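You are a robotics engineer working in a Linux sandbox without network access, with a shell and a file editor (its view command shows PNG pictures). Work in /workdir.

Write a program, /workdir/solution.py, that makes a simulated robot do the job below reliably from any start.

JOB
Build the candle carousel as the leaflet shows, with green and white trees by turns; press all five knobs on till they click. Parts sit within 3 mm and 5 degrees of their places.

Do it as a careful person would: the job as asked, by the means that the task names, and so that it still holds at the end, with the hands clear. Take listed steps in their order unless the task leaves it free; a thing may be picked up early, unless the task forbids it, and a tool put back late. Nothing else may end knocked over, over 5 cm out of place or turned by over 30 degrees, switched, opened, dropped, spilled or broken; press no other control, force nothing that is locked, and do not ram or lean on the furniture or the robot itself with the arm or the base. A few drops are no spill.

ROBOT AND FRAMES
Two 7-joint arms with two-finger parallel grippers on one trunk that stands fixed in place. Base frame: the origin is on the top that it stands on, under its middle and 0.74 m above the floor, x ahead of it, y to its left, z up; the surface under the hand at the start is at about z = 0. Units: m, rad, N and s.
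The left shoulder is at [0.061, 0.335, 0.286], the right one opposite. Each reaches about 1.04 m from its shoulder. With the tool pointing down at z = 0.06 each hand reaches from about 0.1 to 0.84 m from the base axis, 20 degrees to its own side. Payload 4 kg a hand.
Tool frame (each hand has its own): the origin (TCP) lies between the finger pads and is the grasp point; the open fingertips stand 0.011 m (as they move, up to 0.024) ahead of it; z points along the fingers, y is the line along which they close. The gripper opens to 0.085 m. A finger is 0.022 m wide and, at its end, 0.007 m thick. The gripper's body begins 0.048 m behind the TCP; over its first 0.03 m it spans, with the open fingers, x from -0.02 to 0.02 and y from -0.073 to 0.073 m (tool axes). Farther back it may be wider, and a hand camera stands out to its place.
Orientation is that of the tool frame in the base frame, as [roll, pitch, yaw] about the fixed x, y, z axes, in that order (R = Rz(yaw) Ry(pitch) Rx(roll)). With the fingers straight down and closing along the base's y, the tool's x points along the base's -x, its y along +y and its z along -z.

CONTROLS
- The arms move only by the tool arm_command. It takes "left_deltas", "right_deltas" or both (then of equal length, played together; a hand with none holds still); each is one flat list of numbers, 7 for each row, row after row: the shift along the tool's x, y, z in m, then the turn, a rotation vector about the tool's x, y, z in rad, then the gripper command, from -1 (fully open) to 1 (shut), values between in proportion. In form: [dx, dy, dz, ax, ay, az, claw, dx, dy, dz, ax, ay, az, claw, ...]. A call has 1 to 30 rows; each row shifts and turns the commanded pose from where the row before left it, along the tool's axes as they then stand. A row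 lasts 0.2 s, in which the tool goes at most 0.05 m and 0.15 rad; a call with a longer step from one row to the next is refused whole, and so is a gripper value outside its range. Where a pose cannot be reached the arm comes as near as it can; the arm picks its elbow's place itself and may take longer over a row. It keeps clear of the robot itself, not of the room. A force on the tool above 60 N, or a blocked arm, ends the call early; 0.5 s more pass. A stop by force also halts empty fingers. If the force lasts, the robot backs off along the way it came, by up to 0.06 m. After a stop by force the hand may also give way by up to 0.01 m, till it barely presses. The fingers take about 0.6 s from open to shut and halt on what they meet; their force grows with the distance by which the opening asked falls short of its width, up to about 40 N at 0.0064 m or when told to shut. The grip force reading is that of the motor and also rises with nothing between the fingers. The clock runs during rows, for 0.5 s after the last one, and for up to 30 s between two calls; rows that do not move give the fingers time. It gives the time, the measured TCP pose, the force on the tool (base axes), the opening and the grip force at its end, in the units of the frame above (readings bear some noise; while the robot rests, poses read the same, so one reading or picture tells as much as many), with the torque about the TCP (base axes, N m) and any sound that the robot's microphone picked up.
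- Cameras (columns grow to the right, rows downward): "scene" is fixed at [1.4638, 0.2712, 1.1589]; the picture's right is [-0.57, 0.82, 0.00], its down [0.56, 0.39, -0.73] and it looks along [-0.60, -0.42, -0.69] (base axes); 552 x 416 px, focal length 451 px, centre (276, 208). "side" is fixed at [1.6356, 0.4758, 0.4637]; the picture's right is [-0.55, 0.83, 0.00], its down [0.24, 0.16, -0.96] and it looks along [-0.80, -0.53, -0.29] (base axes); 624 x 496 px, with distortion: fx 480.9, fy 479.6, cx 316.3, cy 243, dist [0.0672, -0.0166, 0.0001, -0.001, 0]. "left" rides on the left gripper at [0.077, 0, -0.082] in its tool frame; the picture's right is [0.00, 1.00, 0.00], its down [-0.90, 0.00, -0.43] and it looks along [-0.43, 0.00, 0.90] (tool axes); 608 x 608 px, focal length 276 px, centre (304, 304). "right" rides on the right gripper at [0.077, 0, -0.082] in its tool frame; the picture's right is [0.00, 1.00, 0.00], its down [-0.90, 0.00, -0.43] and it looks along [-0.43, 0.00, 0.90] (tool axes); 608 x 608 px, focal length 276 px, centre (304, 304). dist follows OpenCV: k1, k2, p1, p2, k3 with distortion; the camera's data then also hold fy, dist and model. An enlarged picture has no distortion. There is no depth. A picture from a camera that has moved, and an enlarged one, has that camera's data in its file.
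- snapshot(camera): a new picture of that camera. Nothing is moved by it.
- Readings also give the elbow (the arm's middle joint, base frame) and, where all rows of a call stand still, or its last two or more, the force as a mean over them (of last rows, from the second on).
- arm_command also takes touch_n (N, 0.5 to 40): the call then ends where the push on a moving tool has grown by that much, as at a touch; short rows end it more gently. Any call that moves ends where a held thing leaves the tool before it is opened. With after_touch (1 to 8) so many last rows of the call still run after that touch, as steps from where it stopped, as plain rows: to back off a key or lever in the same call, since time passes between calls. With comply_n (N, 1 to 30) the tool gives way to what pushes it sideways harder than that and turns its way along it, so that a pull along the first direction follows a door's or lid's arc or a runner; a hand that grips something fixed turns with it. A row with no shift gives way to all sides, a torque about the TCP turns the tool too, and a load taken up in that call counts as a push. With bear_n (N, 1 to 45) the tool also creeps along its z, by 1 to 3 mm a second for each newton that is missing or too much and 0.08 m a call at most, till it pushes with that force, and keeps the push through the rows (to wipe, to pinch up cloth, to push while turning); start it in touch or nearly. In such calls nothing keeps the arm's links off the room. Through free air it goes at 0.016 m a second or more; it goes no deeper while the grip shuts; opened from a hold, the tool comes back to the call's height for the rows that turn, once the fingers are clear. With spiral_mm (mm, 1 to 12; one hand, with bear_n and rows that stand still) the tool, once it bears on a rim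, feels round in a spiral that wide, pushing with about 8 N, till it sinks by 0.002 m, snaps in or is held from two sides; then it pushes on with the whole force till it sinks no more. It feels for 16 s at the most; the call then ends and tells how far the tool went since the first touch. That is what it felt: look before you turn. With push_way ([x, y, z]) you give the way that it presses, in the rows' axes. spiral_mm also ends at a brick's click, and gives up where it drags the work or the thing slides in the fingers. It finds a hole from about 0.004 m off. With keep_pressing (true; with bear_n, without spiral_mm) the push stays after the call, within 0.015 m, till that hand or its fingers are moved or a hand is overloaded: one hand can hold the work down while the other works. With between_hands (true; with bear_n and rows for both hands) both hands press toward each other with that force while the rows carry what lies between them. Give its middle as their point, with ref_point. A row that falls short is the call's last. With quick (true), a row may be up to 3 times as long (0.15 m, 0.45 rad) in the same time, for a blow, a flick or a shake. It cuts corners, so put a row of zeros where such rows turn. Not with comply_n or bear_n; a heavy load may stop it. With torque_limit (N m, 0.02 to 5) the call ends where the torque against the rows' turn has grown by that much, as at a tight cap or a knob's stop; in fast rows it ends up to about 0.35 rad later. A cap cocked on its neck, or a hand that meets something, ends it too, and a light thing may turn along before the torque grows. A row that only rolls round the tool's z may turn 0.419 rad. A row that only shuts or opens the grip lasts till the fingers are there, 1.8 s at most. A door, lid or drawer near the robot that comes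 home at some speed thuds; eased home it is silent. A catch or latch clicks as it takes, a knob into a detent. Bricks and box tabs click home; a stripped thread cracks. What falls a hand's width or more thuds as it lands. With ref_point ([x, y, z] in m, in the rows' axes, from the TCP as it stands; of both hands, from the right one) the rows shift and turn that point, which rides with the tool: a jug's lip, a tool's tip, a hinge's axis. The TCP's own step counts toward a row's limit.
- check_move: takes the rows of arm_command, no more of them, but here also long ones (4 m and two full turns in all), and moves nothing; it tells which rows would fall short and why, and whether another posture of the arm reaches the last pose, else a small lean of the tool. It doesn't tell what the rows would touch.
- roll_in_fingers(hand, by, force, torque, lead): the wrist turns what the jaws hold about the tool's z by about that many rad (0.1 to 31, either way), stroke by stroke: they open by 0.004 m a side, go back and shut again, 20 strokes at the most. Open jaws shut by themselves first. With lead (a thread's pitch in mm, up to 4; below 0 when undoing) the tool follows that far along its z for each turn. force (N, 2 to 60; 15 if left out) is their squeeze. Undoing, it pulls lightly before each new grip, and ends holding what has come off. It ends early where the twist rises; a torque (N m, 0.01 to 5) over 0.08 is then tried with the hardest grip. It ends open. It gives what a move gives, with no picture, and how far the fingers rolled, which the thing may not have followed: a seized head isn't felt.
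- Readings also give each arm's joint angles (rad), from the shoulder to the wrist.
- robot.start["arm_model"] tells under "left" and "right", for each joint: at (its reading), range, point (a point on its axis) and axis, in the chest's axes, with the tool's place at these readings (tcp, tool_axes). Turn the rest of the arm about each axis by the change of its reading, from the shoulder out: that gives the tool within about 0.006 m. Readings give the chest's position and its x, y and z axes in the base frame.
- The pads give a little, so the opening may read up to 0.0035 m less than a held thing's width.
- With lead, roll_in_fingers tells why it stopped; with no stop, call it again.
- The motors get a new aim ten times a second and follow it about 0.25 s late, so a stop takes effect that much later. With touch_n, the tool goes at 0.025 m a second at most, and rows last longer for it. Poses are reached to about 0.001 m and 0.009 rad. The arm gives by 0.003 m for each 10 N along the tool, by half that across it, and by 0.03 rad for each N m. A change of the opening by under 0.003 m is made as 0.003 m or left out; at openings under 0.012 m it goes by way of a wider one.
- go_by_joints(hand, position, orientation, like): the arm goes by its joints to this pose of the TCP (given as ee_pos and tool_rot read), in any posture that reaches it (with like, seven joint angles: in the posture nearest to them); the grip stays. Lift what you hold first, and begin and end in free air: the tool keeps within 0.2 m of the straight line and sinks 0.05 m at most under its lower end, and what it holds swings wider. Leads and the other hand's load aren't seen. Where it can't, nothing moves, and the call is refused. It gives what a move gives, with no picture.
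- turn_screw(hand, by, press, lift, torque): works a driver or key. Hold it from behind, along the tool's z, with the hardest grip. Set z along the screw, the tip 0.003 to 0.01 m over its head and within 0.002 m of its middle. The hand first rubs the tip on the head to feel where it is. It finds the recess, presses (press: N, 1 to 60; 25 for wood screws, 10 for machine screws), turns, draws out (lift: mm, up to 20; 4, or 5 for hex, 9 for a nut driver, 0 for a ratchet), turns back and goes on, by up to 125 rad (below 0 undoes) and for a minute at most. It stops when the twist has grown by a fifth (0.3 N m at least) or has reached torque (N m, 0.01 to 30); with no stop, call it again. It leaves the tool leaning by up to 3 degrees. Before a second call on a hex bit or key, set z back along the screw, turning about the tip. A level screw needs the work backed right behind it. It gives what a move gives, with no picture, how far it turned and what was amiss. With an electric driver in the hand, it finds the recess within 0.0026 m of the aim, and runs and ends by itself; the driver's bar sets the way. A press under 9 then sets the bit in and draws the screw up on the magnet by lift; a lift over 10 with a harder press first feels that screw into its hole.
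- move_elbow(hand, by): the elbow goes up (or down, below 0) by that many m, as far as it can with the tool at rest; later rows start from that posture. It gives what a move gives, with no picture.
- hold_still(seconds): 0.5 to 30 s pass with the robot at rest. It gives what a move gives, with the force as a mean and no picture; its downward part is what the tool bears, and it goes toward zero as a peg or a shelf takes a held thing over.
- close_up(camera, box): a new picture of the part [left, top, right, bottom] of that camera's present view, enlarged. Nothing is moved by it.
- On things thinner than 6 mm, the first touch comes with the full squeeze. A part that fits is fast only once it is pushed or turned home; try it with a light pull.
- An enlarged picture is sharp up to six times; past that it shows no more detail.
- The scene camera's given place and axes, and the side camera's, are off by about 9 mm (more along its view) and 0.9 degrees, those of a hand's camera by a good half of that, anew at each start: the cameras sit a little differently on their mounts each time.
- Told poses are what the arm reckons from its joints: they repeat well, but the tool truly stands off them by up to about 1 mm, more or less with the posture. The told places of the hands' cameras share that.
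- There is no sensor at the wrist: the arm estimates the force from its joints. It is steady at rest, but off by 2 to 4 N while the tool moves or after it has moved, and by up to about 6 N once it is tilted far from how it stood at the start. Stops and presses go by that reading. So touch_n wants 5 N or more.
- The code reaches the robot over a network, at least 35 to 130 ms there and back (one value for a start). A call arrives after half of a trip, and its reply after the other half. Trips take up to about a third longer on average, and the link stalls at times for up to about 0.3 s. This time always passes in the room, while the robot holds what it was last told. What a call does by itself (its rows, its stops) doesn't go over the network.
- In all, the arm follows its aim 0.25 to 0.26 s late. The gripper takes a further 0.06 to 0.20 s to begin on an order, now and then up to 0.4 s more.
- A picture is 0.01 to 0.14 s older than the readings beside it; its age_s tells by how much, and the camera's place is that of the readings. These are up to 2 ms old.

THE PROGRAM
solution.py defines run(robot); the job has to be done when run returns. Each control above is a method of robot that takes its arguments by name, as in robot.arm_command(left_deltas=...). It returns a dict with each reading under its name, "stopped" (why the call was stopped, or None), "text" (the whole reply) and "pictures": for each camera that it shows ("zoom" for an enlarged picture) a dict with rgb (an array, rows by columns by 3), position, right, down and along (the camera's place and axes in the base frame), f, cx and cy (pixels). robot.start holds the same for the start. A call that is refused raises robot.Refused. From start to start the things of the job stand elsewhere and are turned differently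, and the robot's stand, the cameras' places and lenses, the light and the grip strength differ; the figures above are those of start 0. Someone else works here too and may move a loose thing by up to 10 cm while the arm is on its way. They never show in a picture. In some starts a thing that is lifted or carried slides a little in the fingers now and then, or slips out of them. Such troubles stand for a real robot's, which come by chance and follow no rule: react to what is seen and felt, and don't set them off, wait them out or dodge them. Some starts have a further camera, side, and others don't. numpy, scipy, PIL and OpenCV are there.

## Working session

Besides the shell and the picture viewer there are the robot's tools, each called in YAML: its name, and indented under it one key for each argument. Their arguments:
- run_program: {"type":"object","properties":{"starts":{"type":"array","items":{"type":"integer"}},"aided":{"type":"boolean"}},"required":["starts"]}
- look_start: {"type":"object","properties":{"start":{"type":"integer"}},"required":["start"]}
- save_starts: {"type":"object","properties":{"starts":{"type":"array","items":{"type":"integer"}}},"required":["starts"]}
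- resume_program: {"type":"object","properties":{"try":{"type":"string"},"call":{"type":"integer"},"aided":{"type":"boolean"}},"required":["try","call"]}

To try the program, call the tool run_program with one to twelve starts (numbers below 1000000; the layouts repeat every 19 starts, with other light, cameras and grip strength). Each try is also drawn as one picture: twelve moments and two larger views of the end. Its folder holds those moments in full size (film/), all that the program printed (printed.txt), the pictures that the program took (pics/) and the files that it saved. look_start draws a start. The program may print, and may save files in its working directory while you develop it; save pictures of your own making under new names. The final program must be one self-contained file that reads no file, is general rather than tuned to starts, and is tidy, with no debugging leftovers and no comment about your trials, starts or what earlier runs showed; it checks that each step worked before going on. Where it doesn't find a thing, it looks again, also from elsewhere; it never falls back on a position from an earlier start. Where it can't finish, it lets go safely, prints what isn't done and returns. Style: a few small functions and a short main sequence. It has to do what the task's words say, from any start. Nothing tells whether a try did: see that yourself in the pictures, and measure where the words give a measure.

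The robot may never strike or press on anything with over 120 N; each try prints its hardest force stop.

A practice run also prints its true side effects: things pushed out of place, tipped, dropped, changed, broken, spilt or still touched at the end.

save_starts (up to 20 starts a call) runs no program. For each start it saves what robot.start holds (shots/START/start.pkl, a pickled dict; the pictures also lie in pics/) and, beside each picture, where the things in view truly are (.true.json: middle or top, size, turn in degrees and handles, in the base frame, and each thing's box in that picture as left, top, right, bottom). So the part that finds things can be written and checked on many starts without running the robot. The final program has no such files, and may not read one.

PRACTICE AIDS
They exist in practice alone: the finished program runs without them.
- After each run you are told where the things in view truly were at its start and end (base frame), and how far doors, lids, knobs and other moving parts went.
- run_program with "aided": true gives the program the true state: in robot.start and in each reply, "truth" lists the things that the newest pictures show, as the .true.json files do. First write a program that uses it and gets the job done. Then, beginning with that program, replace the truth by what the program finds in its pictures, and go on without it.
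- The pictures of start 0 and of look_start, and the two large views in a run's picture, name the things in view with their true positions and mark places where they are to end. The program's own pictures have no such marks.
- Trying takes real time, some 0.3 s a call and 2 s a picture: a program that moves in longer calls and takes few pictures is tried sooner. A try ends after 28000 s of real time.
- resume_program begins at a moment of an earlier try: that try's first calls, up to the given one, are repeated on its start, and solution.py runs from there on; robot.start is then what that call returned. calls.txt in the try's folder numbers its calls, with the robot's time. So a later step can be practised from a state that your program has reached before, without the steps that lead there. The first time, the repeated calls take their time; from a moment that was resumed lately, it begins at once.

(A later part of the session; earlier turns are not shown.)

```bash
cd /workdir; cat src/e_arm.py src/f_bench.py
```

```text
# ---------------------------------------------------------------- one arm

def camera_pose(picture):
    axes = np.column_stack([picture["right"], picture["down"], picture["along"]])
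    return pose(np.multiply(picture["position"], 1000), Rotation.from_matrix(axes).as_matrix())


class Arm:
    """Moves one hand, keeps its latest readings and takes pictures with its camera."""

    def __init__(self, robot, name, sounds):
        self.robot, self.name, self.side = robot, name, 1 if name == "left" else -1
        self.read(robot.start)
        self.claw, self.load, self.sounds, self.gains = -1.0, None, sounds, np.ones(3)
        self.hand = Part(hand(85), self.pose, self)
        self.lens = robot.start["pictures"][name]
        self.mount = inv(self.pose) @ camera_pose(self.lens)
        self.shoulder = 1000 * np.add(robot.start["chest position"], robot.start["arm_model"][name]["point"][1])
        self.rest = tool_pose([470, 430 * self.side, 370, 0, 0, 0])

    def read(self, reply):
        self.pose = pose(np.multiply(reply[self.name + "_ee_pos"], 1000),
                         Rotation.from_euler("xyz", reply[self.name + "_tool_rot"]).as_matrix())
        self.opening = 1000 * reply[self.name + "_gripper_width"]
        self.elbow = np.multiply(reply[self.name + "_elbow"], 1000)
        return reply

    def bearing(self, point):
        return np.arctan2(point[1] - self.shoulder[1], point[0] - self.shoulder[0])

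    def send(self, moves, **options):
        """Plays these steps of the tool; tells whether they all ran."""
        rows = [float(value) for move in moves for value in (*move[:3] / 1000, *move[3:], self.claw)]
        self.reply = self.read(self.robot.arm_command(**{self.name + "_deltas": rows}, **options))
        self.sounds.append(self.reply.get("heard", ""))
        if self.load and not self.holds(self.load):
            raise Trouble(f"the {self.unload().shape.name} slipped out of the fingers")
        return not self.reply["stopped"]

    def holds(self, part):
        return self.opening > 0.4 * part.shape.grip[0]

    def unload(self):
        part, self.load = self.load, None
        part.attach(None, part.pose)
        return part

    def move(self, *poses, step=18.0, pause=3, **options):
        """Goes straight from pose to pose and rests for some rows; tells whether it got there."""
        moves = []
        for here, there in itertools.pairwise((self.pose, *poses)):
            way = untwist(inv(here) @ there)
            count = int(max(norm(way[:3]) / step, norm(way[3:]) / 0.13) + 1)
            between = [twist(way * k / count) for k in range(count + 1)]
            moves += [untwist(inv(a) @ b) for a, b in itertools.pairwise(between)]
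        moves += [np.zeros(6)] * pause
        return (all(self.send(moves[k:k + 30], **options) for k in range(0, len(moves), 30))
                and norm(self.pose[:3, 3] - poses[-1][:3, 3]) < 12)

    def follow(self, route):
        """Goes along a route. A level hand draws the elbow down, so that is lifted again on the way."""
        count = len(route) if (route[:, 2, 2] < -0.7).all() else 4
        for piece in np.split(route, range(1, len(route), count)):
            if not self.move(*piece, pause=0):
                return False
            if self.elbow[2] < self.shoulder[2] + 40:
                self.read(self.robot.move_elbow(hand=self.name, by=0.15))
        return True

    def lower(self, tool, step):
        """Goes to the pose by feel; tells whether it got there."""
        return self.move(tool, step=step, touch_n=6)

    def bear(self, tool, force):
        """Pushes down toward the pose until it meets this force. The arm is springy, so it aims lower."""
        self.move(raised(tool, -force - 5), step=3.5, pause=0, touch_n=force)

    def grip(self, opening):
        claw, self.claw = self.claw, float(np.clip(1 - opening / 42.5, -1, 1))
        if claw != self.claw:
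            self.send([np.zeros(6)])
        self.hand.shape = hand(round(self.opening))

    def rise(self):
        """Goes straight up into free air; tells whether it got high enough for large moves."""
        self.move(raised(self.pose, max(390 - self.pose[2, 3], 0)))
        return self.pose[2, 3] > 340

    def unfold(self):
        """Goes by the joints to the place of rest, in the posture with the elbow up."""
        like = [self.bearing(self.rest[:3, 3]), 0.5, 0, 1.4, 0, 1.2, 0]
        self.read(self.robot.go_by_joints(
            hand=self.name, position=(self.rest[:3, 3] / 1000).tolist(), like=[float(q) for q in like],
            orientation=Rotation.from_matrix(self.rest[:3, :3]).as_euler("xyz").tolist()))

    def picture(self, point=None, radius=None):
        """A picture of all that the camera sees, or of what is within radius of a point."""
        if point is None:
            return self.robot.snapshot(camera=self.name)["pictures"][self.name]
        local = put(inv(self.pose @ self.mount), point)[0]
        size, depth = np.array(self.lens["rgb"].shape[1::-1]), max(local[2], 1)
        half = np.clip(self.lens["f"] * radius / depth, size.min() / 12, size.min() / 2)
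        middle = np.clip(self.lens["f"] * local[:2] / depth + (self.lens["cx"], self.lens["cy"]), half, size - half)
        corners = [int(value) for value in (*middle - half, *middle + half)]
        return self.robot.close_up(camera=self.name, box=corners)["pictures"]["zoom"]

    def viewpoint(self, point, distance, turn, tilt, slant=0.0):
        """A tool pose with the camera at a distance from the point, slant away from right above it."""
        bearing = self.bearing(point) + turn
        tool = tool_pose([0, 0, 0, bearing, 0, tilt])
        eye = point + distance * polar(np.sin(slant), bearing, np.cos(slant))
        return pose(eye - (tool @ self.mount)[:3, 3]) @ tool


# ---------------------------------------------------------------- the workplace

KIT = {TURNTABLE: 1, ROOF: 1, FAN: 1, TOP_KNOB: 1, CANDLE: 4, GREEN_TREE: 2, WHITE_TREE: 2, PILLAR: 4, KNOB: 4}
HOMES = {LARGE_TRAY: list(KIT)[:4], SMALL_TRAY: list(KIT)[4:]}
WOOD = np.array([190, 145, 90])  # each camera's colours are balanced so that the base looks like this


def alike(part, others):
    """Whether one of the others has this part's shape and lies as it does."""
    return any(other.shape is part.shape and norm(other.middle - part.middle) < 6
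               and other.pose[:3, 2] @ part.pose[:3, 2] > 0.95 for other in others)


class Bench:
    """Both arms and what is known of the things on the table."""

    def __init__(self, robot):
        self.parts, self.sounds = [], []
        self.left, self.right = self.arms = Arm(robot, "left", self.sounds), Arm(robot, "right", self.sounds)

    def prepare(self):
        """Brings the arms into their working posture and calibrates their cameras."""
        for arm in self.arms:
            arm.rise()
        for arm in self.arms:
            arm.unfold()
        for _ in range(3):
            self.find(BASE)
            if all(self.calibrate(arm, self.one(BASE)) for arm in (self.right, self.left)):
                return
        raise Trouble("the cameras do not see the base well enough")

    def clicked(self):
        return any("snap" in sound for sound in self.sounds)

    def nearest(self, point):
        return min(self.arms, key=lambda arm: norm(arm.shoulder - point))

    def all(self, shape):
        return [part for part in self.parts if part.shape is shape]

    def one(self, shape):
        return self.all(shape)[0]

    def loose(self, shape):
        return [part for part in self.all(shape) if not part.host]

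    def missing(self, shape):
        return KIT[shape] - len(self.all(shape))

    def counted(self, part):
        """Whether a known part of this shape is where this one is."""
        return any(norm(other.middle - part.middle) < 13 for other in self.all(part.shape))

    def relief(self, *without):
        return Relief(part for part in self.parts if part not in without and part.host not in self.arms)

    def view(self, arm, point=None, radius=None):
        picture = arm.picture(point, radius)
        return View(picture, arm.pose @ arm.mount, arm.gains, self.parts + [Part(arm.hand.shape, arm.pose)])

    def travel(self, arm, tool):
        """Takes the hand and its load over everything to a pose, with the other hand out of the way."""
        for other in self.arms:
            if other is not arm and norm(other.pose[:3, 3] - other.rest[:3, 3]) > 30:
                self.fly(other, other.rest)
        self.fly(arm, tool)

    def fly(self, arm, tool):
        relief = self.relief()
        body = np.vstack([put(part.local, part.shape.cloud(8)) for part in (arm.hand, arm.load) if part])
        tool = raised(tool, max(relief.lifts(put(tool, body), 4)[0] + 8, 0))
        gap = max(12, arm.load.shape.grip[3] - arm.load.shape.grip[1] + 6) if arm.load else 12  # a load may slide
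        for attempt in range(3):
            if attempt == 2 and arm.rise():
                arm.unfold()
            if arm.follow(plan_route(arm.shoulder, relief, body, gap, arm.pose, tool)) and arm.move(tool):
                return
            if "limit" in (arm.reply["stopped"] or ""):
                break
        raise Trouble(f"the {arm.name} hand cannot get where it should")

    def spots(self, centre, reach):
        """Places about the centre where something could rest."""
        spots = grid(*[np.arange(-reach, reach, 2)] * 2, [0]) + centre * (1, 1, 0)
        relief = self.relief(*self.all(HOLDER))
        spots[:, 2], around_it = (relief.widened(margin).take(relief.cells(spots)) for margin in (2, 4))
        return spots[(abs(spots[:, 2:] - DECKS).min(1) < 0.4) & (around_it < spots[:, 2] + 1)]

    def look_from(self, arm, viewpoint, *zoom):
        """A view from high up, with the fingers out of the way."""
        self.travel(arm, viewpoint)
        arm.grip(85)
        return self.view(arm, *zoom)

    def overviews(self):
        """Yields views of the whole table."""
        for x, y, height in ((490, 260, 560), (490, -200, 560), (560, -300, 440), (560, 380, 440), (660, 80, 440)):
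            arm = self.left if y > 0 else self.right
            yield self.look_from(arm, arm.viewpoint(np.array([x, y, 0]), height, -1.4 * arm.side, 0.35))

    def find(self, *shapes):
        """Finds large things on the table; known ones keep the like turn nearest to their old one."""
        best = {shape: (GOOD_MATCH, None) for shape in shapes}
        for count, view in enumerate(self.overviews()):
            view.screens = view.screens[-1:]
            spots = grid(*[range(-300, 300, 6)] * 2, [0]) + view.eye * (1, 1, 0)
            for shape in shapes:
                best[shape] = max(best[shape], search(view, shape, spots, 6), key=merit)
            if count and all(part for _, part in best.values()):
                break
        for shape, (_, part) in best.items():
            if not part:
                raise Trouble(f"the {shape.name} is not to be seen")
            self.parts += [] if self.all(shape) else [part]
            known = self.one(shape)
            turn = untwist(inv(known.pose) @ part.pose)[5]
            known.pose = part.pose @ spun(wrapped(turn, shape.period) - turn)

    def survey(self):
        """Finds afresh the leaflet, the trays, the base and all loose parts."""
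        known = [part for shape in KIT for part in self.loose(shape)]
        self.find(LEAFLET, *HOMES)
        self.parts = [part for part in self.parts if part not in known]
        base, trays = self.find_base(), [self.one(shape) for shape in HOMES]
        for tray in trays:
            view = self.look_down(tray.middle, 0)
            locate(view, tray, 12, looseness(tray))
            self.spot(view, tray.middle, 140, HOMES[tray.shape], known)
        for part in known:
            point = part.middle
            if self.missing(part.shape) and not self.counted(part):
                self.spot(self.look_down(point, 0), point, 130, [part.shape], known)
                if self.missing(part.shape) and self.examine(part) and not self.counted(part):
                    self.parts.append(part)
        for turn, aside in ((0.7, 0), (-0.7, 0), (0, (0, -150, 0)), (0, (0, 150, 0)), (0, (-130, 0, 0))):
            for point in (place.middle + aside for place in (base, *trays)):
                if any(map(self.missing, KIT)):
                    self.spot(self.look_down(point, turn), point, 200, KIT, known)

    def find_base(self):
        base = self.one(BASE)
        view = self.look_down(base.middle, 0)
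        if refit(view, base) < GOOD_MATCH:
            turn = base.pose[:3, :3]
            self.find(BASE)
            base.pose = pose(base.pose[:3, 3], turn)
            view = self.look_down(base.middle, 0)
            refit(view, base)
        find_turn(view, base, QUARTER / 2)
        refit(view, base)
        return base

    def look_down(self, point, turn):
        arm, point = self.nearest(point), point * (1, 1, 0) + 12 * UP
        return self.look_from(arm, arm.viewpoint(point, 400, turn, 0.2, -0.09), point, 200)

    def look_round(self, first, point, radius):
        """Yields close views of a point from those sides that this hand reaches, then the other."""
        for arm, turn in itertools.product(sorted(self.arms, key=lambda arm: arm is not first), (0, 1.2, -1.2)):
            viewpoint = arm.viewpoint(point, 230, turn, 0, 0.5)
            if strain(arm.shoulder, viewpoint) > 4:
                viewpoint = arm.viewpoint(point, 270, turn, 0.3, 0.15)
            if strain(arm.shoulder, viewpoint) < 4:
                yield self.look_from(arm, viewpoint, point, radius)

    def examine(self, part):
        """Finds from close by how a part lies; tells whether it is there at all."""
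        views = self.look_round(self.nearest(part.middle), part.middle, max(3 * part.shape.size, 60))
        views = list(itertools.islice(views, 3))
        return bool(views) and find_pose(views, part) > SURE_MATCH

    def spot(self, view, centre, reach, shapes, known):
        """Adds the missing parts of these shapes that the view shows about the centre."""
        for shape in shapes:
            while self.missing(shape):
                spots = self.spots(centre, reach)
                for other in self.all(shape):
                    spots = spots[norm((spots - other.middle)[:, :2], axis=1) > 14]
                match, part = search(view, shape, spots, 2)
                plain = match > GOOD_MATCH and (alike(part, [other for other in known if not other.touched])
                                                if known else part.pose[2, 2] > 0.99)
                if not (plain or match > GOOD_MATCH / 2 and self.examine(part)) or self.counted(part):
                    break
                self.parts.append(part)
                view.screens.append(part)

    def calibrate(self, arm, base):
        """Finds how the hand's camera really sits, and its colour cast, from views of the base.

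        Tells whether the views agree."""
        sights, colours = [], []
        for aside, distance, turn, tilt in ((0, 300, 0, 0), (0, 300, 1.3, 0), (90, 420, 0.6, 0.45),
                                            (0, 310, 0, 0.6), (-90, 420, -0.6, 0.45), (0, 300, -1.3, 0)):
            point = base.middle + polar(aside, arm.bearing(base.middle) + turn + QUARTER)
            self.travel(arm, arm.viewpoint(point, distance, turn, tilt, 0.3 - 0.7 * tilt))
            view = self.view(arm, base.middle, 125)
            view.screens.remove(base)
            seen = max((Part(BASE, pose(view.camera[:3, 2] * depth) @ base.pose) for depth in range(-20, 21, 10)),
                       key=lambda trial: locate(view, trial, 24, (5, 5, 5, 0.01, 0.01, 0.03)))
            match, firmness = fit([view], seen, (20, 20, 20, 0.1, 0.1, 0.1), seen.pose)
            if match > GOOD_MATCH:
                spread = inv(firmness) + np.diag(np.square([0.3, 0.3, 0.3, 0.0015, 0.0015, 0.0015]))
                sights.append((view.camera, seen.pose, np.linalg.cholesky(inv(spread)).T))
                colours.extend(view.read(view.rgb, view.pixels(put(seen.pose, BASE.core))))
        if len(sights) < 4:
            return False
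        guess = spun(untwist(base.pose)[5], base.pose[:3, 3] * (1, 1, 0))

        def misfit(x):
            truly = guess @ spun(x[8], (*x[6:8], 0))
            errors = [weight @ untwist(inv(seen) @ camera @ inv(twist(x[:6])) @ inv(camera) @ truly)
                      for camera, seen, weight in sights]
            return np.concatenate(errors + [x[:6] / (6, 6, 12, 0.012, 0.012, 0.012)])

        x = least_squares(misfit, np.zeros(9), loss="soft_l1", f_scale=2).x
        if abs(misfit(x)).max() > 5:
            return False
        arm.mount, base.pose = arm.mount @ twist(x[:6]), guess @ spun(x[8], (*x[6:8], 0))
        arm.gains = WOOD / 255 / np.median(colours, 0)
        return True
```

```bash
cd /workdir; cat src/g_work.py; cat dev/debug.py
```

```text
# ---------------------------------------------------------------- handling

HOVER = 22  # a held part waits this far above its seat while the camera looks at both
TIGHT = {KNOB: 4.5, TOP_KNOB: 4.5, FAN: 25}  # these may stay so far above their seats until they are pressed
NUDGES = 0, 0, 2, -2, 4, -4  # along the line of sight, where a picture tells least
PUSHES = 18, 28, 40, 40
TRIES = 6


def clearance(bench, tool, *carried):
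    """How far the tool must rise from this pose for these things on it to be above all that is near."""
    points = put(tool, np.vstack([put(part.local, part.shape.cloud(4)) for part in carried]))
    return max(bench.relief().lifts(points, 4)[0], 0)


def choose(bench, parts, goal):
    """The arm, part and grasp that bring one of the parts to the goal pose most easily, or None."""
    bound, best = 20.0, None
    for part in sorted(parts, key=lambda part: norm(part.middle - goal[:3, 3])):
        relief = bench.relief(part)
        for arm in sorted(bench.arms, key=lambda arm: norm(arm.shoulder - part.middle)):
            cost, grasp = plan_transfer(arm.shoulder, relief, part, goal, bound)
            if grasp is not None:
                bound, best = cost - 1.5, (arm, part, grasp)
    return best


def centred(local):
    """A part's pose in the tool frame once the pads have pushed its axis into the plane between them."""
    axis = local[:3, 2]
    if abs(axis[1]) > 0.4:
        return local
    lean = Rotation.from_rotvec(np.cross(axis, unit(axis * (1, 0, 1)))).as_matrix()
    return pose(local[:3, 3] * (1, 0, 1), lean @ local[:3, :3])


def reach_around(bench, arm, part, grasp):
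    """Looks at the part from above, goes down around it and grips it."""
    width, hold, expected = part.shape.grip[0], inv(part.pose) @ grasp, part.middle
    height = clearance(bench, grasp, Part(hand(width + PLAY), np.eye(4))) + 15
    part.touched = True
    arm.grip(width + PLAY)
    bench.travel(arm, raised(grasp, height))
    view = bench.view(arm, part.middle, part.shape.size + 25)
    if locate(view, part, 10, looseness(part)) < GOOD_MATCH:
        raise Trouble(f"the {part.shape.name} is not where it was")
    grasp = part.pose @ hold
    if norm(part.middle - expected) > 3 and bench.relief(part).lifts(put(grasp, arm.hand.shape.cloud(4)), 1) > 0:
        raise Trouble(f"there is no room for the fingers beside the {part.shape.name}")
    arm.move(raised(grasp, height), raised(grasp, height - 8), pause=1)
    if arm.lower(grasp, 5):
        arm.grip(0)
        askew = abs(hold[2, 1]) > 0.1
        if arm.holds(part) if askew else abs(arm.opening - width) < 2.5:
            return
    back_off(bench, arm, part)
    raise Trouble(f"the fingers did not get hold of the {part.shape.name}")


def back_off(bench, arm, part):
    """Opens the fingers around the part and lifts the hand clear."""
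    arm.grip(part.shape.grip[0] + PLAY)
    arm.move(raised(arm.pose, clearance(bench, arm.pose, arm.hand) + 15))


def take(bench, arm, part, grasp):
    reach_around(bench, arm, part, grasp)
    arm.load, arm.origin = part, part.pose
    if part.shape is PILLAR and part.pose[2, 2] > 0.99 and len(bench.all(HOLDER)) < 4:
        bench.parts.append(Part(HOLDER, part.pose, bench.one(SMALL_TRAY)))
    part.attach(arm, arm.pose @ centred(inv(arm.pose) @ part.pose))


def set_down(bench, arm, place):
    """Puts the held part down loose, in this pose or one like it."""
    cost, landing = plan_landing(arm.shoulder, bench.relief(), arm.load, place)
    tool = (landing if cost < np.inf else place) @ inv(arm.load.local)
    bench.travel(arm, raised(tool, clearance(bench, tool, arm.hand, arm.load) + 15))
    if arm.lower(raised(tool, 12), 5):
        arm.lower(raised(tool, -0.5), 1.5)
    back_off(bench, arm, arm.unload())


def free_places(bench, part, rests):
    """Yields poses for putting the part down on a tray with room about it, resting in one of these ways."""
    spots = np.vstack([bench.spots(bench.one(tray).middle, 110) for tray in HOMES])[::29]
    spots, relief = spots[abs(spots[:, 2] - DECKS[1]) < 1], bench.relief(part)
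    spots = spots[np.argsort(norm(spots - part.middle, axis=1))]
    for rest in rests:
        roomy, narrow = relief.lifts(put(pose(spots) @ rest, part.shape.cloud(8)), 25, 10) < 1
        free = spots[roomy if roomy.any() else narrow]
        yield from (pose(free[int(share * len(free))]) @ rest for share in (0.1, 0.6) if len(free))


def plan_staging(bench, parts, goal):
    """Arm, part, grasp and place for making a part easier to take; if it can be, easy enough for the goal."""
    first = None
    for part in parts:
        tilts = part.shape.lies if part.shape is PILLAR else (0, 20, *part.shape.lies[-1:])
        rests = [spun(turn) @ resting_pose(part.shape, tilt) for tilt in tilts for turn in (-1.2, 1.2, 0)]
        for place in free_places(bench, part, rests):
            plan = choose(bench, [part], place)
            if plan and choose(bench, [Part(part.shape, place)], goal):
                return *plan, place
            first = first or plan and (*plan, place)
    return first


def plan_rescue(bench, parts):
    """Arm, part, grasp and place for lifting a part out of a corner and onto a tray, just as it lies."""
    _, grasp, arm, part = min(((*plan_pinch(arm.shoulder, bench.relief(part), part), arm, part)
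                               for part in parts for arm in bench.arms), key=merit)
    if grasp is None:
        return None
    rest = pose(-np.r_[part.middle[:2], min(part.cloud(2)[:, 2].min(), part.pose[2, 3])]) @ part.pose
    places = sorted(free_places(bench, part, [rest]),
                    key=lambda place: strain(arm.shoulder, place @ inv(part.pose) @ grasp))
    return places and (arm, part, grasp, places[0])


def plan_fetch(bench, parts, goal):
    """Arm, part and grasp for bringing a part to the goal pose; moves one elsewhere first if need be."""
    for _ in range(4):
        plan = choose(bench, parts, goal)
        if plan:
            return plan
        detour = plan_staging(bench, parts, goal) or plan_rescue(bench, parts)
        if not detour:
            break
        arm, part, grasp, place = detour
        take(bench, arm, part, grasp)
        set_down(bench, arm, place)
        if not bench.examine(part):
            raise Trouble(f"the {part.shape.name} is not where it was put")
    raise Trouble(f"no {parts[0].shape.name} lies so that it can be put in place")


def sight(bench, arm, goal):
    """Measures the held part and the goal's host in one picture; gives the line of sight."""
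    part = arm.load
    for radius in max(part.shape.size + 20, 65), 170:
        view = bench.view(arm, (part.pose[:3, 3] + goal.pose[:3, 3]) / 2, radius)
        if min(fit_held(view, part, arm.pose), refit(view, goal.host)) > GOOD_MATCH:
            return part.middle - view.eye
    raise Trouble(f"the {part.shape.name} and its place are not both to be seen")


def hover(bench, arm, goal):
    """Carries the held part over the goal and sights both; gives the height of entry and the line of sight."""
    part = arm.load
    for _ in range(4):
        cost, goal.pose = plan_landing(arm.shoulder, bench.relief(), part, goal.pose)
        if cost == np.inf:
            raise Trouble(f"the {part.shape.name} is held the wrong way")
        tool = goal.pose @ inv(part.local)
        entry = max(clearance(bench, tool, part), 8)
        bench.travel(arm, raised(tool, entry + HOVER))
        ray = sight(bench, arm, goal)
        if norm(untwist(inv(tool) @ goal.pose @ inv(part.local))[3:]) < 0.08:
            return entry, ray
    raise Trouble(f"the {part.shape.name} or its place keeps turning")


def insert(bench, arm, goal):
    """Lowers the held part into the goal until it sits."""
    part = arm.load
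    for nudge in NUDGES:
        entry, ray = hover(bench, arm, goal)
        tool = pose(nudge * unit(ray * (1, 1, 0))) @ goal.pose @ inv(part.local)
        arm.move(raised(tool, entry + HOVER), raised(tool, entry + 6), pause=1)
        arm.move(raised(tool, entry + 3), pause=1)
        bench.sounds.clear()
        arm.lower(raised(tool, -0.7), 1.5)
        for force in PUSHES:
            if part.shape is FAN and not seated(part, goal):
                arm.bear(tool, force)
        if bench.clicked() or seated(part, goal):
            return
        arm.move(raised(tool, entry + HOVER))
    raise Trouble(f"the {part.shape.name} does not go into its place")


def seated(part, goal):
    return -4 < part.pose[2, 3] - goal.pose[2, 3] < TIGHT.get(part.shape, 2.5)


def fingertips_on(arm, goal, opening):
    """The tool pose that sets the fingertips on top of a part at the goal; shut, only one of them."""
    top = put(goal.pose, 2 * goal.shape.middle)[0]
    return tool_pose([*top, arm.bearing(top), 0, 0]) @ pose((0, 0 if opening else 3.5, -fingertip(opening)))


def press(bench, last, part, goal):
    """Bears down on a part, harder and harder, until a knob clicks or the fan is down.

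    Gives the arm that did it and whether that worked."""
    opening = 11 if part.shape is FAN else 0
    arm = min(bench.arms, key=lambda arm: strain(arm.shoulder, fingertips_on(arm, goal, opening)) - 2 * (arm is last))
    tool = fingertips_on(arm, goal, opening)
    above = raised(tool, part.pose[2, 3] - goal.pose[2, 3] + 16)
    for force in PUSHES:
        bench.travel(arm, above)
        arm.grip(opening)
        arm.bear(tool, force)
        down = arm.pose[2, 3] < tool[2, 3] + 2
        arm.move(above)
        if down if part.shape is FAN else bench.clicked():
            return arm, True
    return arm, False


def confirm(bench, arm, part, goal):
    """Checks in a picture that the part sits at the goal, and looks from other sides if it seems not to."""
    radius = max(part.shape.size + 25, 65)
    for view in itertools.chain([bench.view(arm, goal.middle, radius)], bench.look_round(arm, goal.middle, radius)):
        part.pose = goal.pose
        if refit(view, part) > GOOD_MATCH and norm(part.middle - goal.middle) < 3:
            return
    part.attach(None, part.pose)
    raise Trouble(f"the {part.shape.name} does not sit in its place")


def find_tip(bench, arm, shape, roof, place):
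    """Measures a tip that stands out of the roof, before a held part hides it; gives its pose on the roof."""
    tip = Part(shape, roof.pose @ pose(place), roof)
    for view in bench.look_round(arm, tip.middle, 100):
        if refit(view, tip) > GOOD_MATCH:
            return tip.local
    raise Trouble(f"the {shape.name} is not to be seen")


def fetch(bench, goal):
    """Brings a part to the goal, first of all one that lies in the way; gives the arm and the part."""
    loose, centre = bench.loose(goal.shape), bench.one(BASE).middle
    for part in loose:
        if norm((part.middle - goal.middle)[:2]) < 3 and part.pose[2, 2] > 0.99 and seated(part, goal):
            return bench.nearest(part.middle), part
    if not loose:
        raise Trouble(f"no {goal.shape.name} is to be seen")
    parts = [part for part in loose if norm((part.middle - centre)[:2]) < 110] or loose
    arm, part, grasp = plan_fetch(bench, parts, goal.pose)
    take(bench, arm, part, grasp)
    insert(bench, arm, goal)
    back_off(bench, arm, arm.unload())
    return arm, part


def install(bench, shape, host, seat):
    """Puts a part of this shape into its seat on the host and makes sure that it is home."""
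    goal = Part(shape, host.pose @ seat, host)
    arm, part = fetch(bench, goal)
    arm, fast = press(bench, arm, part, goal) if shape in TIGHT and not bench.clicked() else (arm, True)
    part.attach(host, part.pose)
    confirm(bench, arm, part, goal)
    bench.sounds.clear()
    if not fast:
        print(f"not done: one {shape.name} is in its place but could not be pressed home")
    return part


def let_go(bench):
    for arm in bench.arms:
        if arm.load:
            set_down(bench, arm, arm.origin)


def persist(bench, step, *details):
    """Does a step. Whenever it goes amiss, lets go, looks at everything anew and does it again."""
    for attempt in range(TRIES):
        try:
            if attempt:
                let_go(bench)
                bench.survey()
            return step(bench, *details)
        except Trouble as trouble:
            print(trouble)
    raise Trouble(f"a step went amiss {TRIES} times")


def swing(bench, turntable, aim):
    """Turns the turntable by its shaft until it stands at this angle to the base."""
    arm = bench.left
    for _ in range(3):
        angle = wrapped(aim - untwist(turntable.local)[5])
        if abs(angle) < 0.05:
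            return
        bearing = arm.bearing(turntable.middle)
        grasp = tool_pose([*put(turntable.pose, 124 * UP)[0], bearing - angle / 2, 0, 0])
        reach_around(bench, arm, turntable, grasp)
        shaft = pose(arm.pose[:3, 3])
        arm.move(*(shaft @ spun(angle * share) @ inv(shaft) @ arm.pose for share in (0.5, 1)))
        turntable.pose = turntable.pose @ spun(angle)
        back_off(bench, arm, turntable)
        refit(bench.view(arm, turntable.middle, 100), turntable, 0.6)


def plant_trees(bench, turntable):
    """Fills the two pegs that the right hand reaches best, turns the turntable round and fills the others."""
    start = round(untwist(turntable.local)[5] / QUARTER) * QUARTER
    pegs = sorted(PEGS, key=lambda peg: norm(put(turntable.pose, peg)[0] - bench.right.shoulder))
    for pair in pegs[:2], pegs[2:]:
        for peg in pair:
            persist(bench, install, GREEN_TREE if abs(peg[0]) > 1 else WHITE_TREE, turntable, pose(peg))
        persist(bench, swing, turntable, start + np.pi)


def build(bench):
    """The leaflet's steps, in their order."""
    persist(bench, Bench.survey)
    base = bench.one(BASE)
    turntable = persist(bench, install, TURNTABLE, base, pose(19 * UP))
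    plant_trees(bench, turntable)
    for socket in SOCKETS:
        persist(bench, install, PILLAR, base, pose(socket + 2.5 * UP))
    for place in RINGS:
        persist(bench, install, CANDLE, base, pose(place))
    roof = persist(bench, install, ROOF, base, pose(113.5 * UP))
    for hole in around(63, QUARTER / 2, 6):
        persist(bench, install, KNOB, roof, persist(bench, find_tip, bench.right, PILLAR_TIP, roof, hole))
    fan = persist(bench, install, FAN, roof, persist(bench, find_tip, bench.left, SPINDLE, roof, 27.9 * UP))
    persist(bench, install, TOP_KNOB, fan, pose(24.6 * UP))


def withdraw(bench):
    """Puts down what is held and takes both hands away."""
    for step in (lambda: let_go(bench), *(functools.partial(bench.fly, arm, arm.rest) for arm in bench.arms)):
        try:
            step()
        except (Trouble, bench.left.robot.Refused) as trouble:
            print(trouble)


def run(robot):
    bench = Bench(robot)
    try:
        bench.prepare()
        build(bench)
    except (Trouble, robot.Refused) as trouble:
        print(f"stopped, as {trouble}")
    withdraw(bench)
    for shape in KIT:
        left = bench.missing(shape) + len(bench.loose(shape))
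        if left:
            print(f"not done: {left} x {shape.name}")


# ======== development hooks (not part of the final file)
import pickle as _pk, time as _tm, traceback as _tb, sys as _sys
_log = open('log.txt', 'w'); _n = [0]; _t0 = _tm.time(); _last = {}
def note(*a): print(*a, file=_log, flush=True)
def _d(T): return '%s tilt %.1f dir %.0f yaw %.1f' % (T[:3, 3].round(1).tolist(), np.degrees(np.arccos(np.clip(T[2, 2], -1, 1))), np.degrees(np.arctan2(T[1, 2], T[0, 2])), np.degrees(np.arctan2(T[1, 0], T[0, 0])))
def _s(T): x = state_of(T); return '%s %s' % (x[:3].round(1).tolist(), np.degrees(x[3:]).round(1).tolist())
_view = Bench.view
def _v(self, arm, *a, **k):
    keep = {}; pic0 = arm.picture
    def pic(*a, **k): keep['p'] = pic0(*a, **k); return keep['p']
    arm.picture = pic
    try: v = _view(self, arm, *a, **k)
    finally: del arm.picture
    _n[0] += 1; v.tag = 'v%03d' % _n[0]; p = keep['p']
    cv2.imwrite(v.tag + '.jpg', p['rgb'][:, :, ::-1], [cv2.IMWRITE_JPEG_QUALITY, 97, cv2.IMWRITE_JPEG_SAMPLING_FACTOR, cv2.IMWRITE_JPEG_SAMPLING_FACTOR_444])
    v.info = dict(pic={k: x for k, x in p.items() if k != 'rgb'}, camera=v.camera, gains=arm.gains, tool=arm.pose, opening=arm.opening, arm=arm.name, parts=[(q.shape.name, q.pose, q.host in self.arms) for q in self.parts], fits=[], truth=_last.get('truth'))
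    _pk.dump(v.info, open(v.tag + '.pkl', 'wb')); note(v.tag, arm.name, 'by', _sys._getframe(1).f_code.co_name, 'zoom %.1f' % (p['f'] / 275.8), 'real %.0f' % (_tm.time() - _t0), 'MB', __import__('resource').getrusage(0).ru_maxrss // 1024)
    return v
Bench.view = _v
def _truth(part):
    best = None
    for t in _last.get('truth') or []:
        if part.shape.name.split()[-1] in t['name'] and 'centre' in t:
            e = part.middle - np.array(t['centre']) * 1e3
            if best is None or norm(e) < norm(best[0]): best = e, t
    return '' if best is None else 'TRUE err %s tilt %s yaw %s' % (best[0].round(1).tolist(), best[1]['tilt'], best[1]['yaw'])
def _rec(view, part, before, m, what):
    view.info['fits'].append((part.shape.name, before, part.pose, m)); _pk.dump(view.info, open(view.tag + '.pkl', 'wb'))
    note('   ', what, view.tag, part.shape.name, 'm %.2f' % m + (' tint %.2f' % view.tint(part)[0] if part.shape.core is not None else ''), _d(part.pose), 'moved', (part.pose[:3, 3] - before[:3, 3]).round(1).tolist(), _truth(part))
_locate = locate
def locate(view, part, *a, **k):
    before = part.pose.copy(); m = _locate(view, part, *a, **k)
    if _sys._getframe(1).f_code.co_name not in ('<lambda>', 'refit', 'fit_slid'): _rec(view, part, before, m, 'locate')
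    return m
_fh = fit_held
def fit_held(view, part, tool):
    before = part.pose.copy(); m = _fh(view, part, tool); _rec(view, part, before, m, 'held'); return m
_search = search
def search(view, shape, *a, **k):
    t = _tm.time(); m, part = _search(view, shape, *a, **k)
    if part: _rec(view, part, part.pose, m, 'search %.1fs' % (_tm.time() - t))
    else: note('    search', shape.name, 'nothing')
    return m, part
_choose = choose
def choose(bench, parts, goal, *a):
    t = _tm.time(); r = _choose(bench, parts, goal, *a); note('CHOOSE', *a, parts and parts[0].shape.name, 'goal', _d(goal), r and (r[0].name, _d(r[1].pose), 'grasp', _s(r[2])), '%.1fs' % (_tm.time() - t)); return r
_pr = plan_rescue
def plan_rescue(bench, parts):
    t = _tm.time(); r = _pr(bench, parts); note('CHOOSE RESCUE', r and (r[0].name, _d(r[1].pose), 'grasp', _s(r[2]), r[3][:3, 3].round().tolist()), '%.1fs' % (_tm.time() - t)); return r
_refit = refit
def refit(view, part, *a):
    before = part.local.copy(); m = _refit(view, part, *a); _rec(view, part, part.pose @ inv(part.local) @ before, m, 'refit'); return m
_find_turn = find_turn
def find_turn(view, part, span):
    before = part.pose; _find_turn(view, part, span); note('    turn', view.tag, '%.1f' % np.degrees(untwist(inv(before) @ part.pose)[5]), _d(part.pose), _truth(part))
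_print = print
def print(*a, **k):
    if 'file' not in k: _print('PRINT', *a, file=_log, flush=True)
    _print(*a, **k)
_SH = {s.name: s for s in list(globals().values()) if isinstance(s, Shape)}
_STATE = None; _calls = [0]; _done = [0]
_install = install
def install(bench, shape, host, seat, *a, **k):
    if _STATE:
        for p in bench.all(shape):
            if p.host and norm(p.pose[:3, 3] - (host.pose @ seat)[:3, 3]) < 8: return p
    part = _install(bench, shape, host, seat, *a, **k)
    H = lambda p: p.host if p.host is None or p.host in bench.parts else p.host.host
    st = dict(parts=[(p.shape.name, (inv(H(p).pose) @ p.pose if p.host else p.local).tolist(), bench.parts.index(H(p)) if p.host else None) for p in bench.parts], arms=[(a.mount.tolist(), a.gains.tolist(), a.claw) for a in bench.arms], lens={a.name: {k: a.lens[k] for k in ('f', 'cx', 'cy')} for a in bench.arms}, shoulders=[a.shoulder.tolist() for a in bench.arms])
    open('state_%d.txt' % _calls[0], 'w').write(repr(st).replace('np.float64', 'float')); note('DONE', shape.name, 'call', _calls[0], _truth(part))
    return part
_swing = swing
def swing(bench, *a):
    if not (_STATE and sum(p.host is not None for s in (GREEN_TREE, WHITE_TREE) for p in bench.all(s)) == 4): _swing(bench, *a)
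_prepare = Bench.prepare
def _p(self):
    if not _STATE: return _prepare(self)
    self.parts = [Part(_SH[n], np.array(T)) for n, T, h in _STATE['parts']]
    for p, (n, T, h) in zip(self.parts, _STATE['parts']): p.host = None if h is None else self.parts[h]
    for a, (m, g, c), sh in zip(self.arms, _STATE['arms'], _STATE['shoulders']): a.mount, a.gains, a.claw, a.shoulder = np.array(m), np.array(g), c, np.array(sh); a.hand.shape = hand(round(a.opening))
Bench.prepare = _p
_read = Arm.read
def _r(self, reply):
    if reply.get('truth'): _last['truth'] = reply['truth']
    return _read(self, reply)
Arm.read = _r
_send = Arm.send
def _sd(self, moves, **o):
    aim = self.pose
    for m in moves: aim = aim @ twist(m)
    try: ok = _send(self, moves, **o)
    except Trouble: note('  SLIP at', _s(self.pose), self.reply['stopped']); raise
    r = self.reply
    std = ('stopped', 'text', 't', 'pictures', 'truth', 'chest position', 'chest axes')
    extra = {k: v for k, v in r.items() if k not in std and not k.startswith(('left', 'right', 'stop'))}
    note(' ', self.name[0], 't%.0f' % r['t'], len(moves), o or '', _s(self.pose), 'err', (self.pose[:3, 3] - aim[:3, 3]).round(1).tolist(), 'F', r[self.name + '_force'], 'w %.1f' % self.opening, 'q', np.round(r[self.name + '_joint angles'], 1).tolist(), 'ez %.0f' % self.elbow[2], (r['stopped'] or '').replace('the force on the tool changed by as much as was asked', 'touch').replace('the commanded pose', 'cmd')[:150], extra or '', 'by', _sys._getframe(3 if _sys._getframe(1).f_code.co_name == '<genexpr>' else 2).f_code.co_name)
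    return ok
Arm.send = _sd
_ls = least_squares
def least_squares(*a, **k):
    r = _ls(*a, **k); note('RESID n %d max %.1f rms %.2f' % (len(r.fun), abs(r.fun).max(), r.fun.std())); return r
_cal = Bench.calibrate
def _c(self, arm, base):
    m = arm.mount; ok = _cal(self, arm, base); note('CAL', arm.name, (untwist(inv(m) @ arm.mount) * [1, 1, 1, 1e3, 1e3, 1e3]).round(1).tolist(), _d(base.pose), _truth(base), 'gains', arm.gains.round(2), ok); return ok
_fp = find_pose
def find_pose(views, part):
    t = _tm.time(); before = part.pose; m = _fp(views, part)
    for v in views: _rec(v, part, before, m, 'POSE %.0fs' % (_tm.time() - t))
    return m
Bench.calibrate = _c
_run = run
def run(robot):
    if _STATE:
        robot.start.setdefault('pictures', {}); robot.start.setdefault('chest position', [0, 0, 0]); robot.start.setdefault('arm_model', {k: dict(point=[[0, 0, 0]] * 2) for k in ('left', 'right')})
        for k, l in _STATE['lens'].items(): robot.start['pictures'][k] = dict(l, rgb=np.zeros((608, 608, 3)), position=[0, 0, 0], right=[1, 0, 0], down=[0, 1, 0], along=[0, 0, 1])
        robot.start.update({k: v for k, v in robot.hold_still(seconds=0.5).items() if k != 'pictures'})
    for name in ('snapshot', 'close_up', 'arm_command', 'go_by_joints', 'hold_still', 'move_elbow'):
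        def wrap(f):
            def g(**k):
                r = f(**k); _calls[0] += 1
                if 'by' in k: note('  ELBOW', r[k['hand'] + '_elbow'], _s(pose(np.multiply(r[k['hand'] + '_ee_pos'], 1000), Rotation.from_euler('xyz', r[k['hand'] + '_tool_rot']).as_matrix())), r.get('stopped'), r['text'][:100].replace('\n', ' '))
                if r.get('truth'): _last['truth'] = r['truth']
                return r
            return g
        try: setattr(robot, name, wrap(getattr(robot, name)))
        except Exception as e: note('nowrap', e)
    try: _run(robot)
    except Exception: note(_tb.format_exc()); print(_tb.format_exc()[-300:])
    note('real', _tm.time() - _t0)
```

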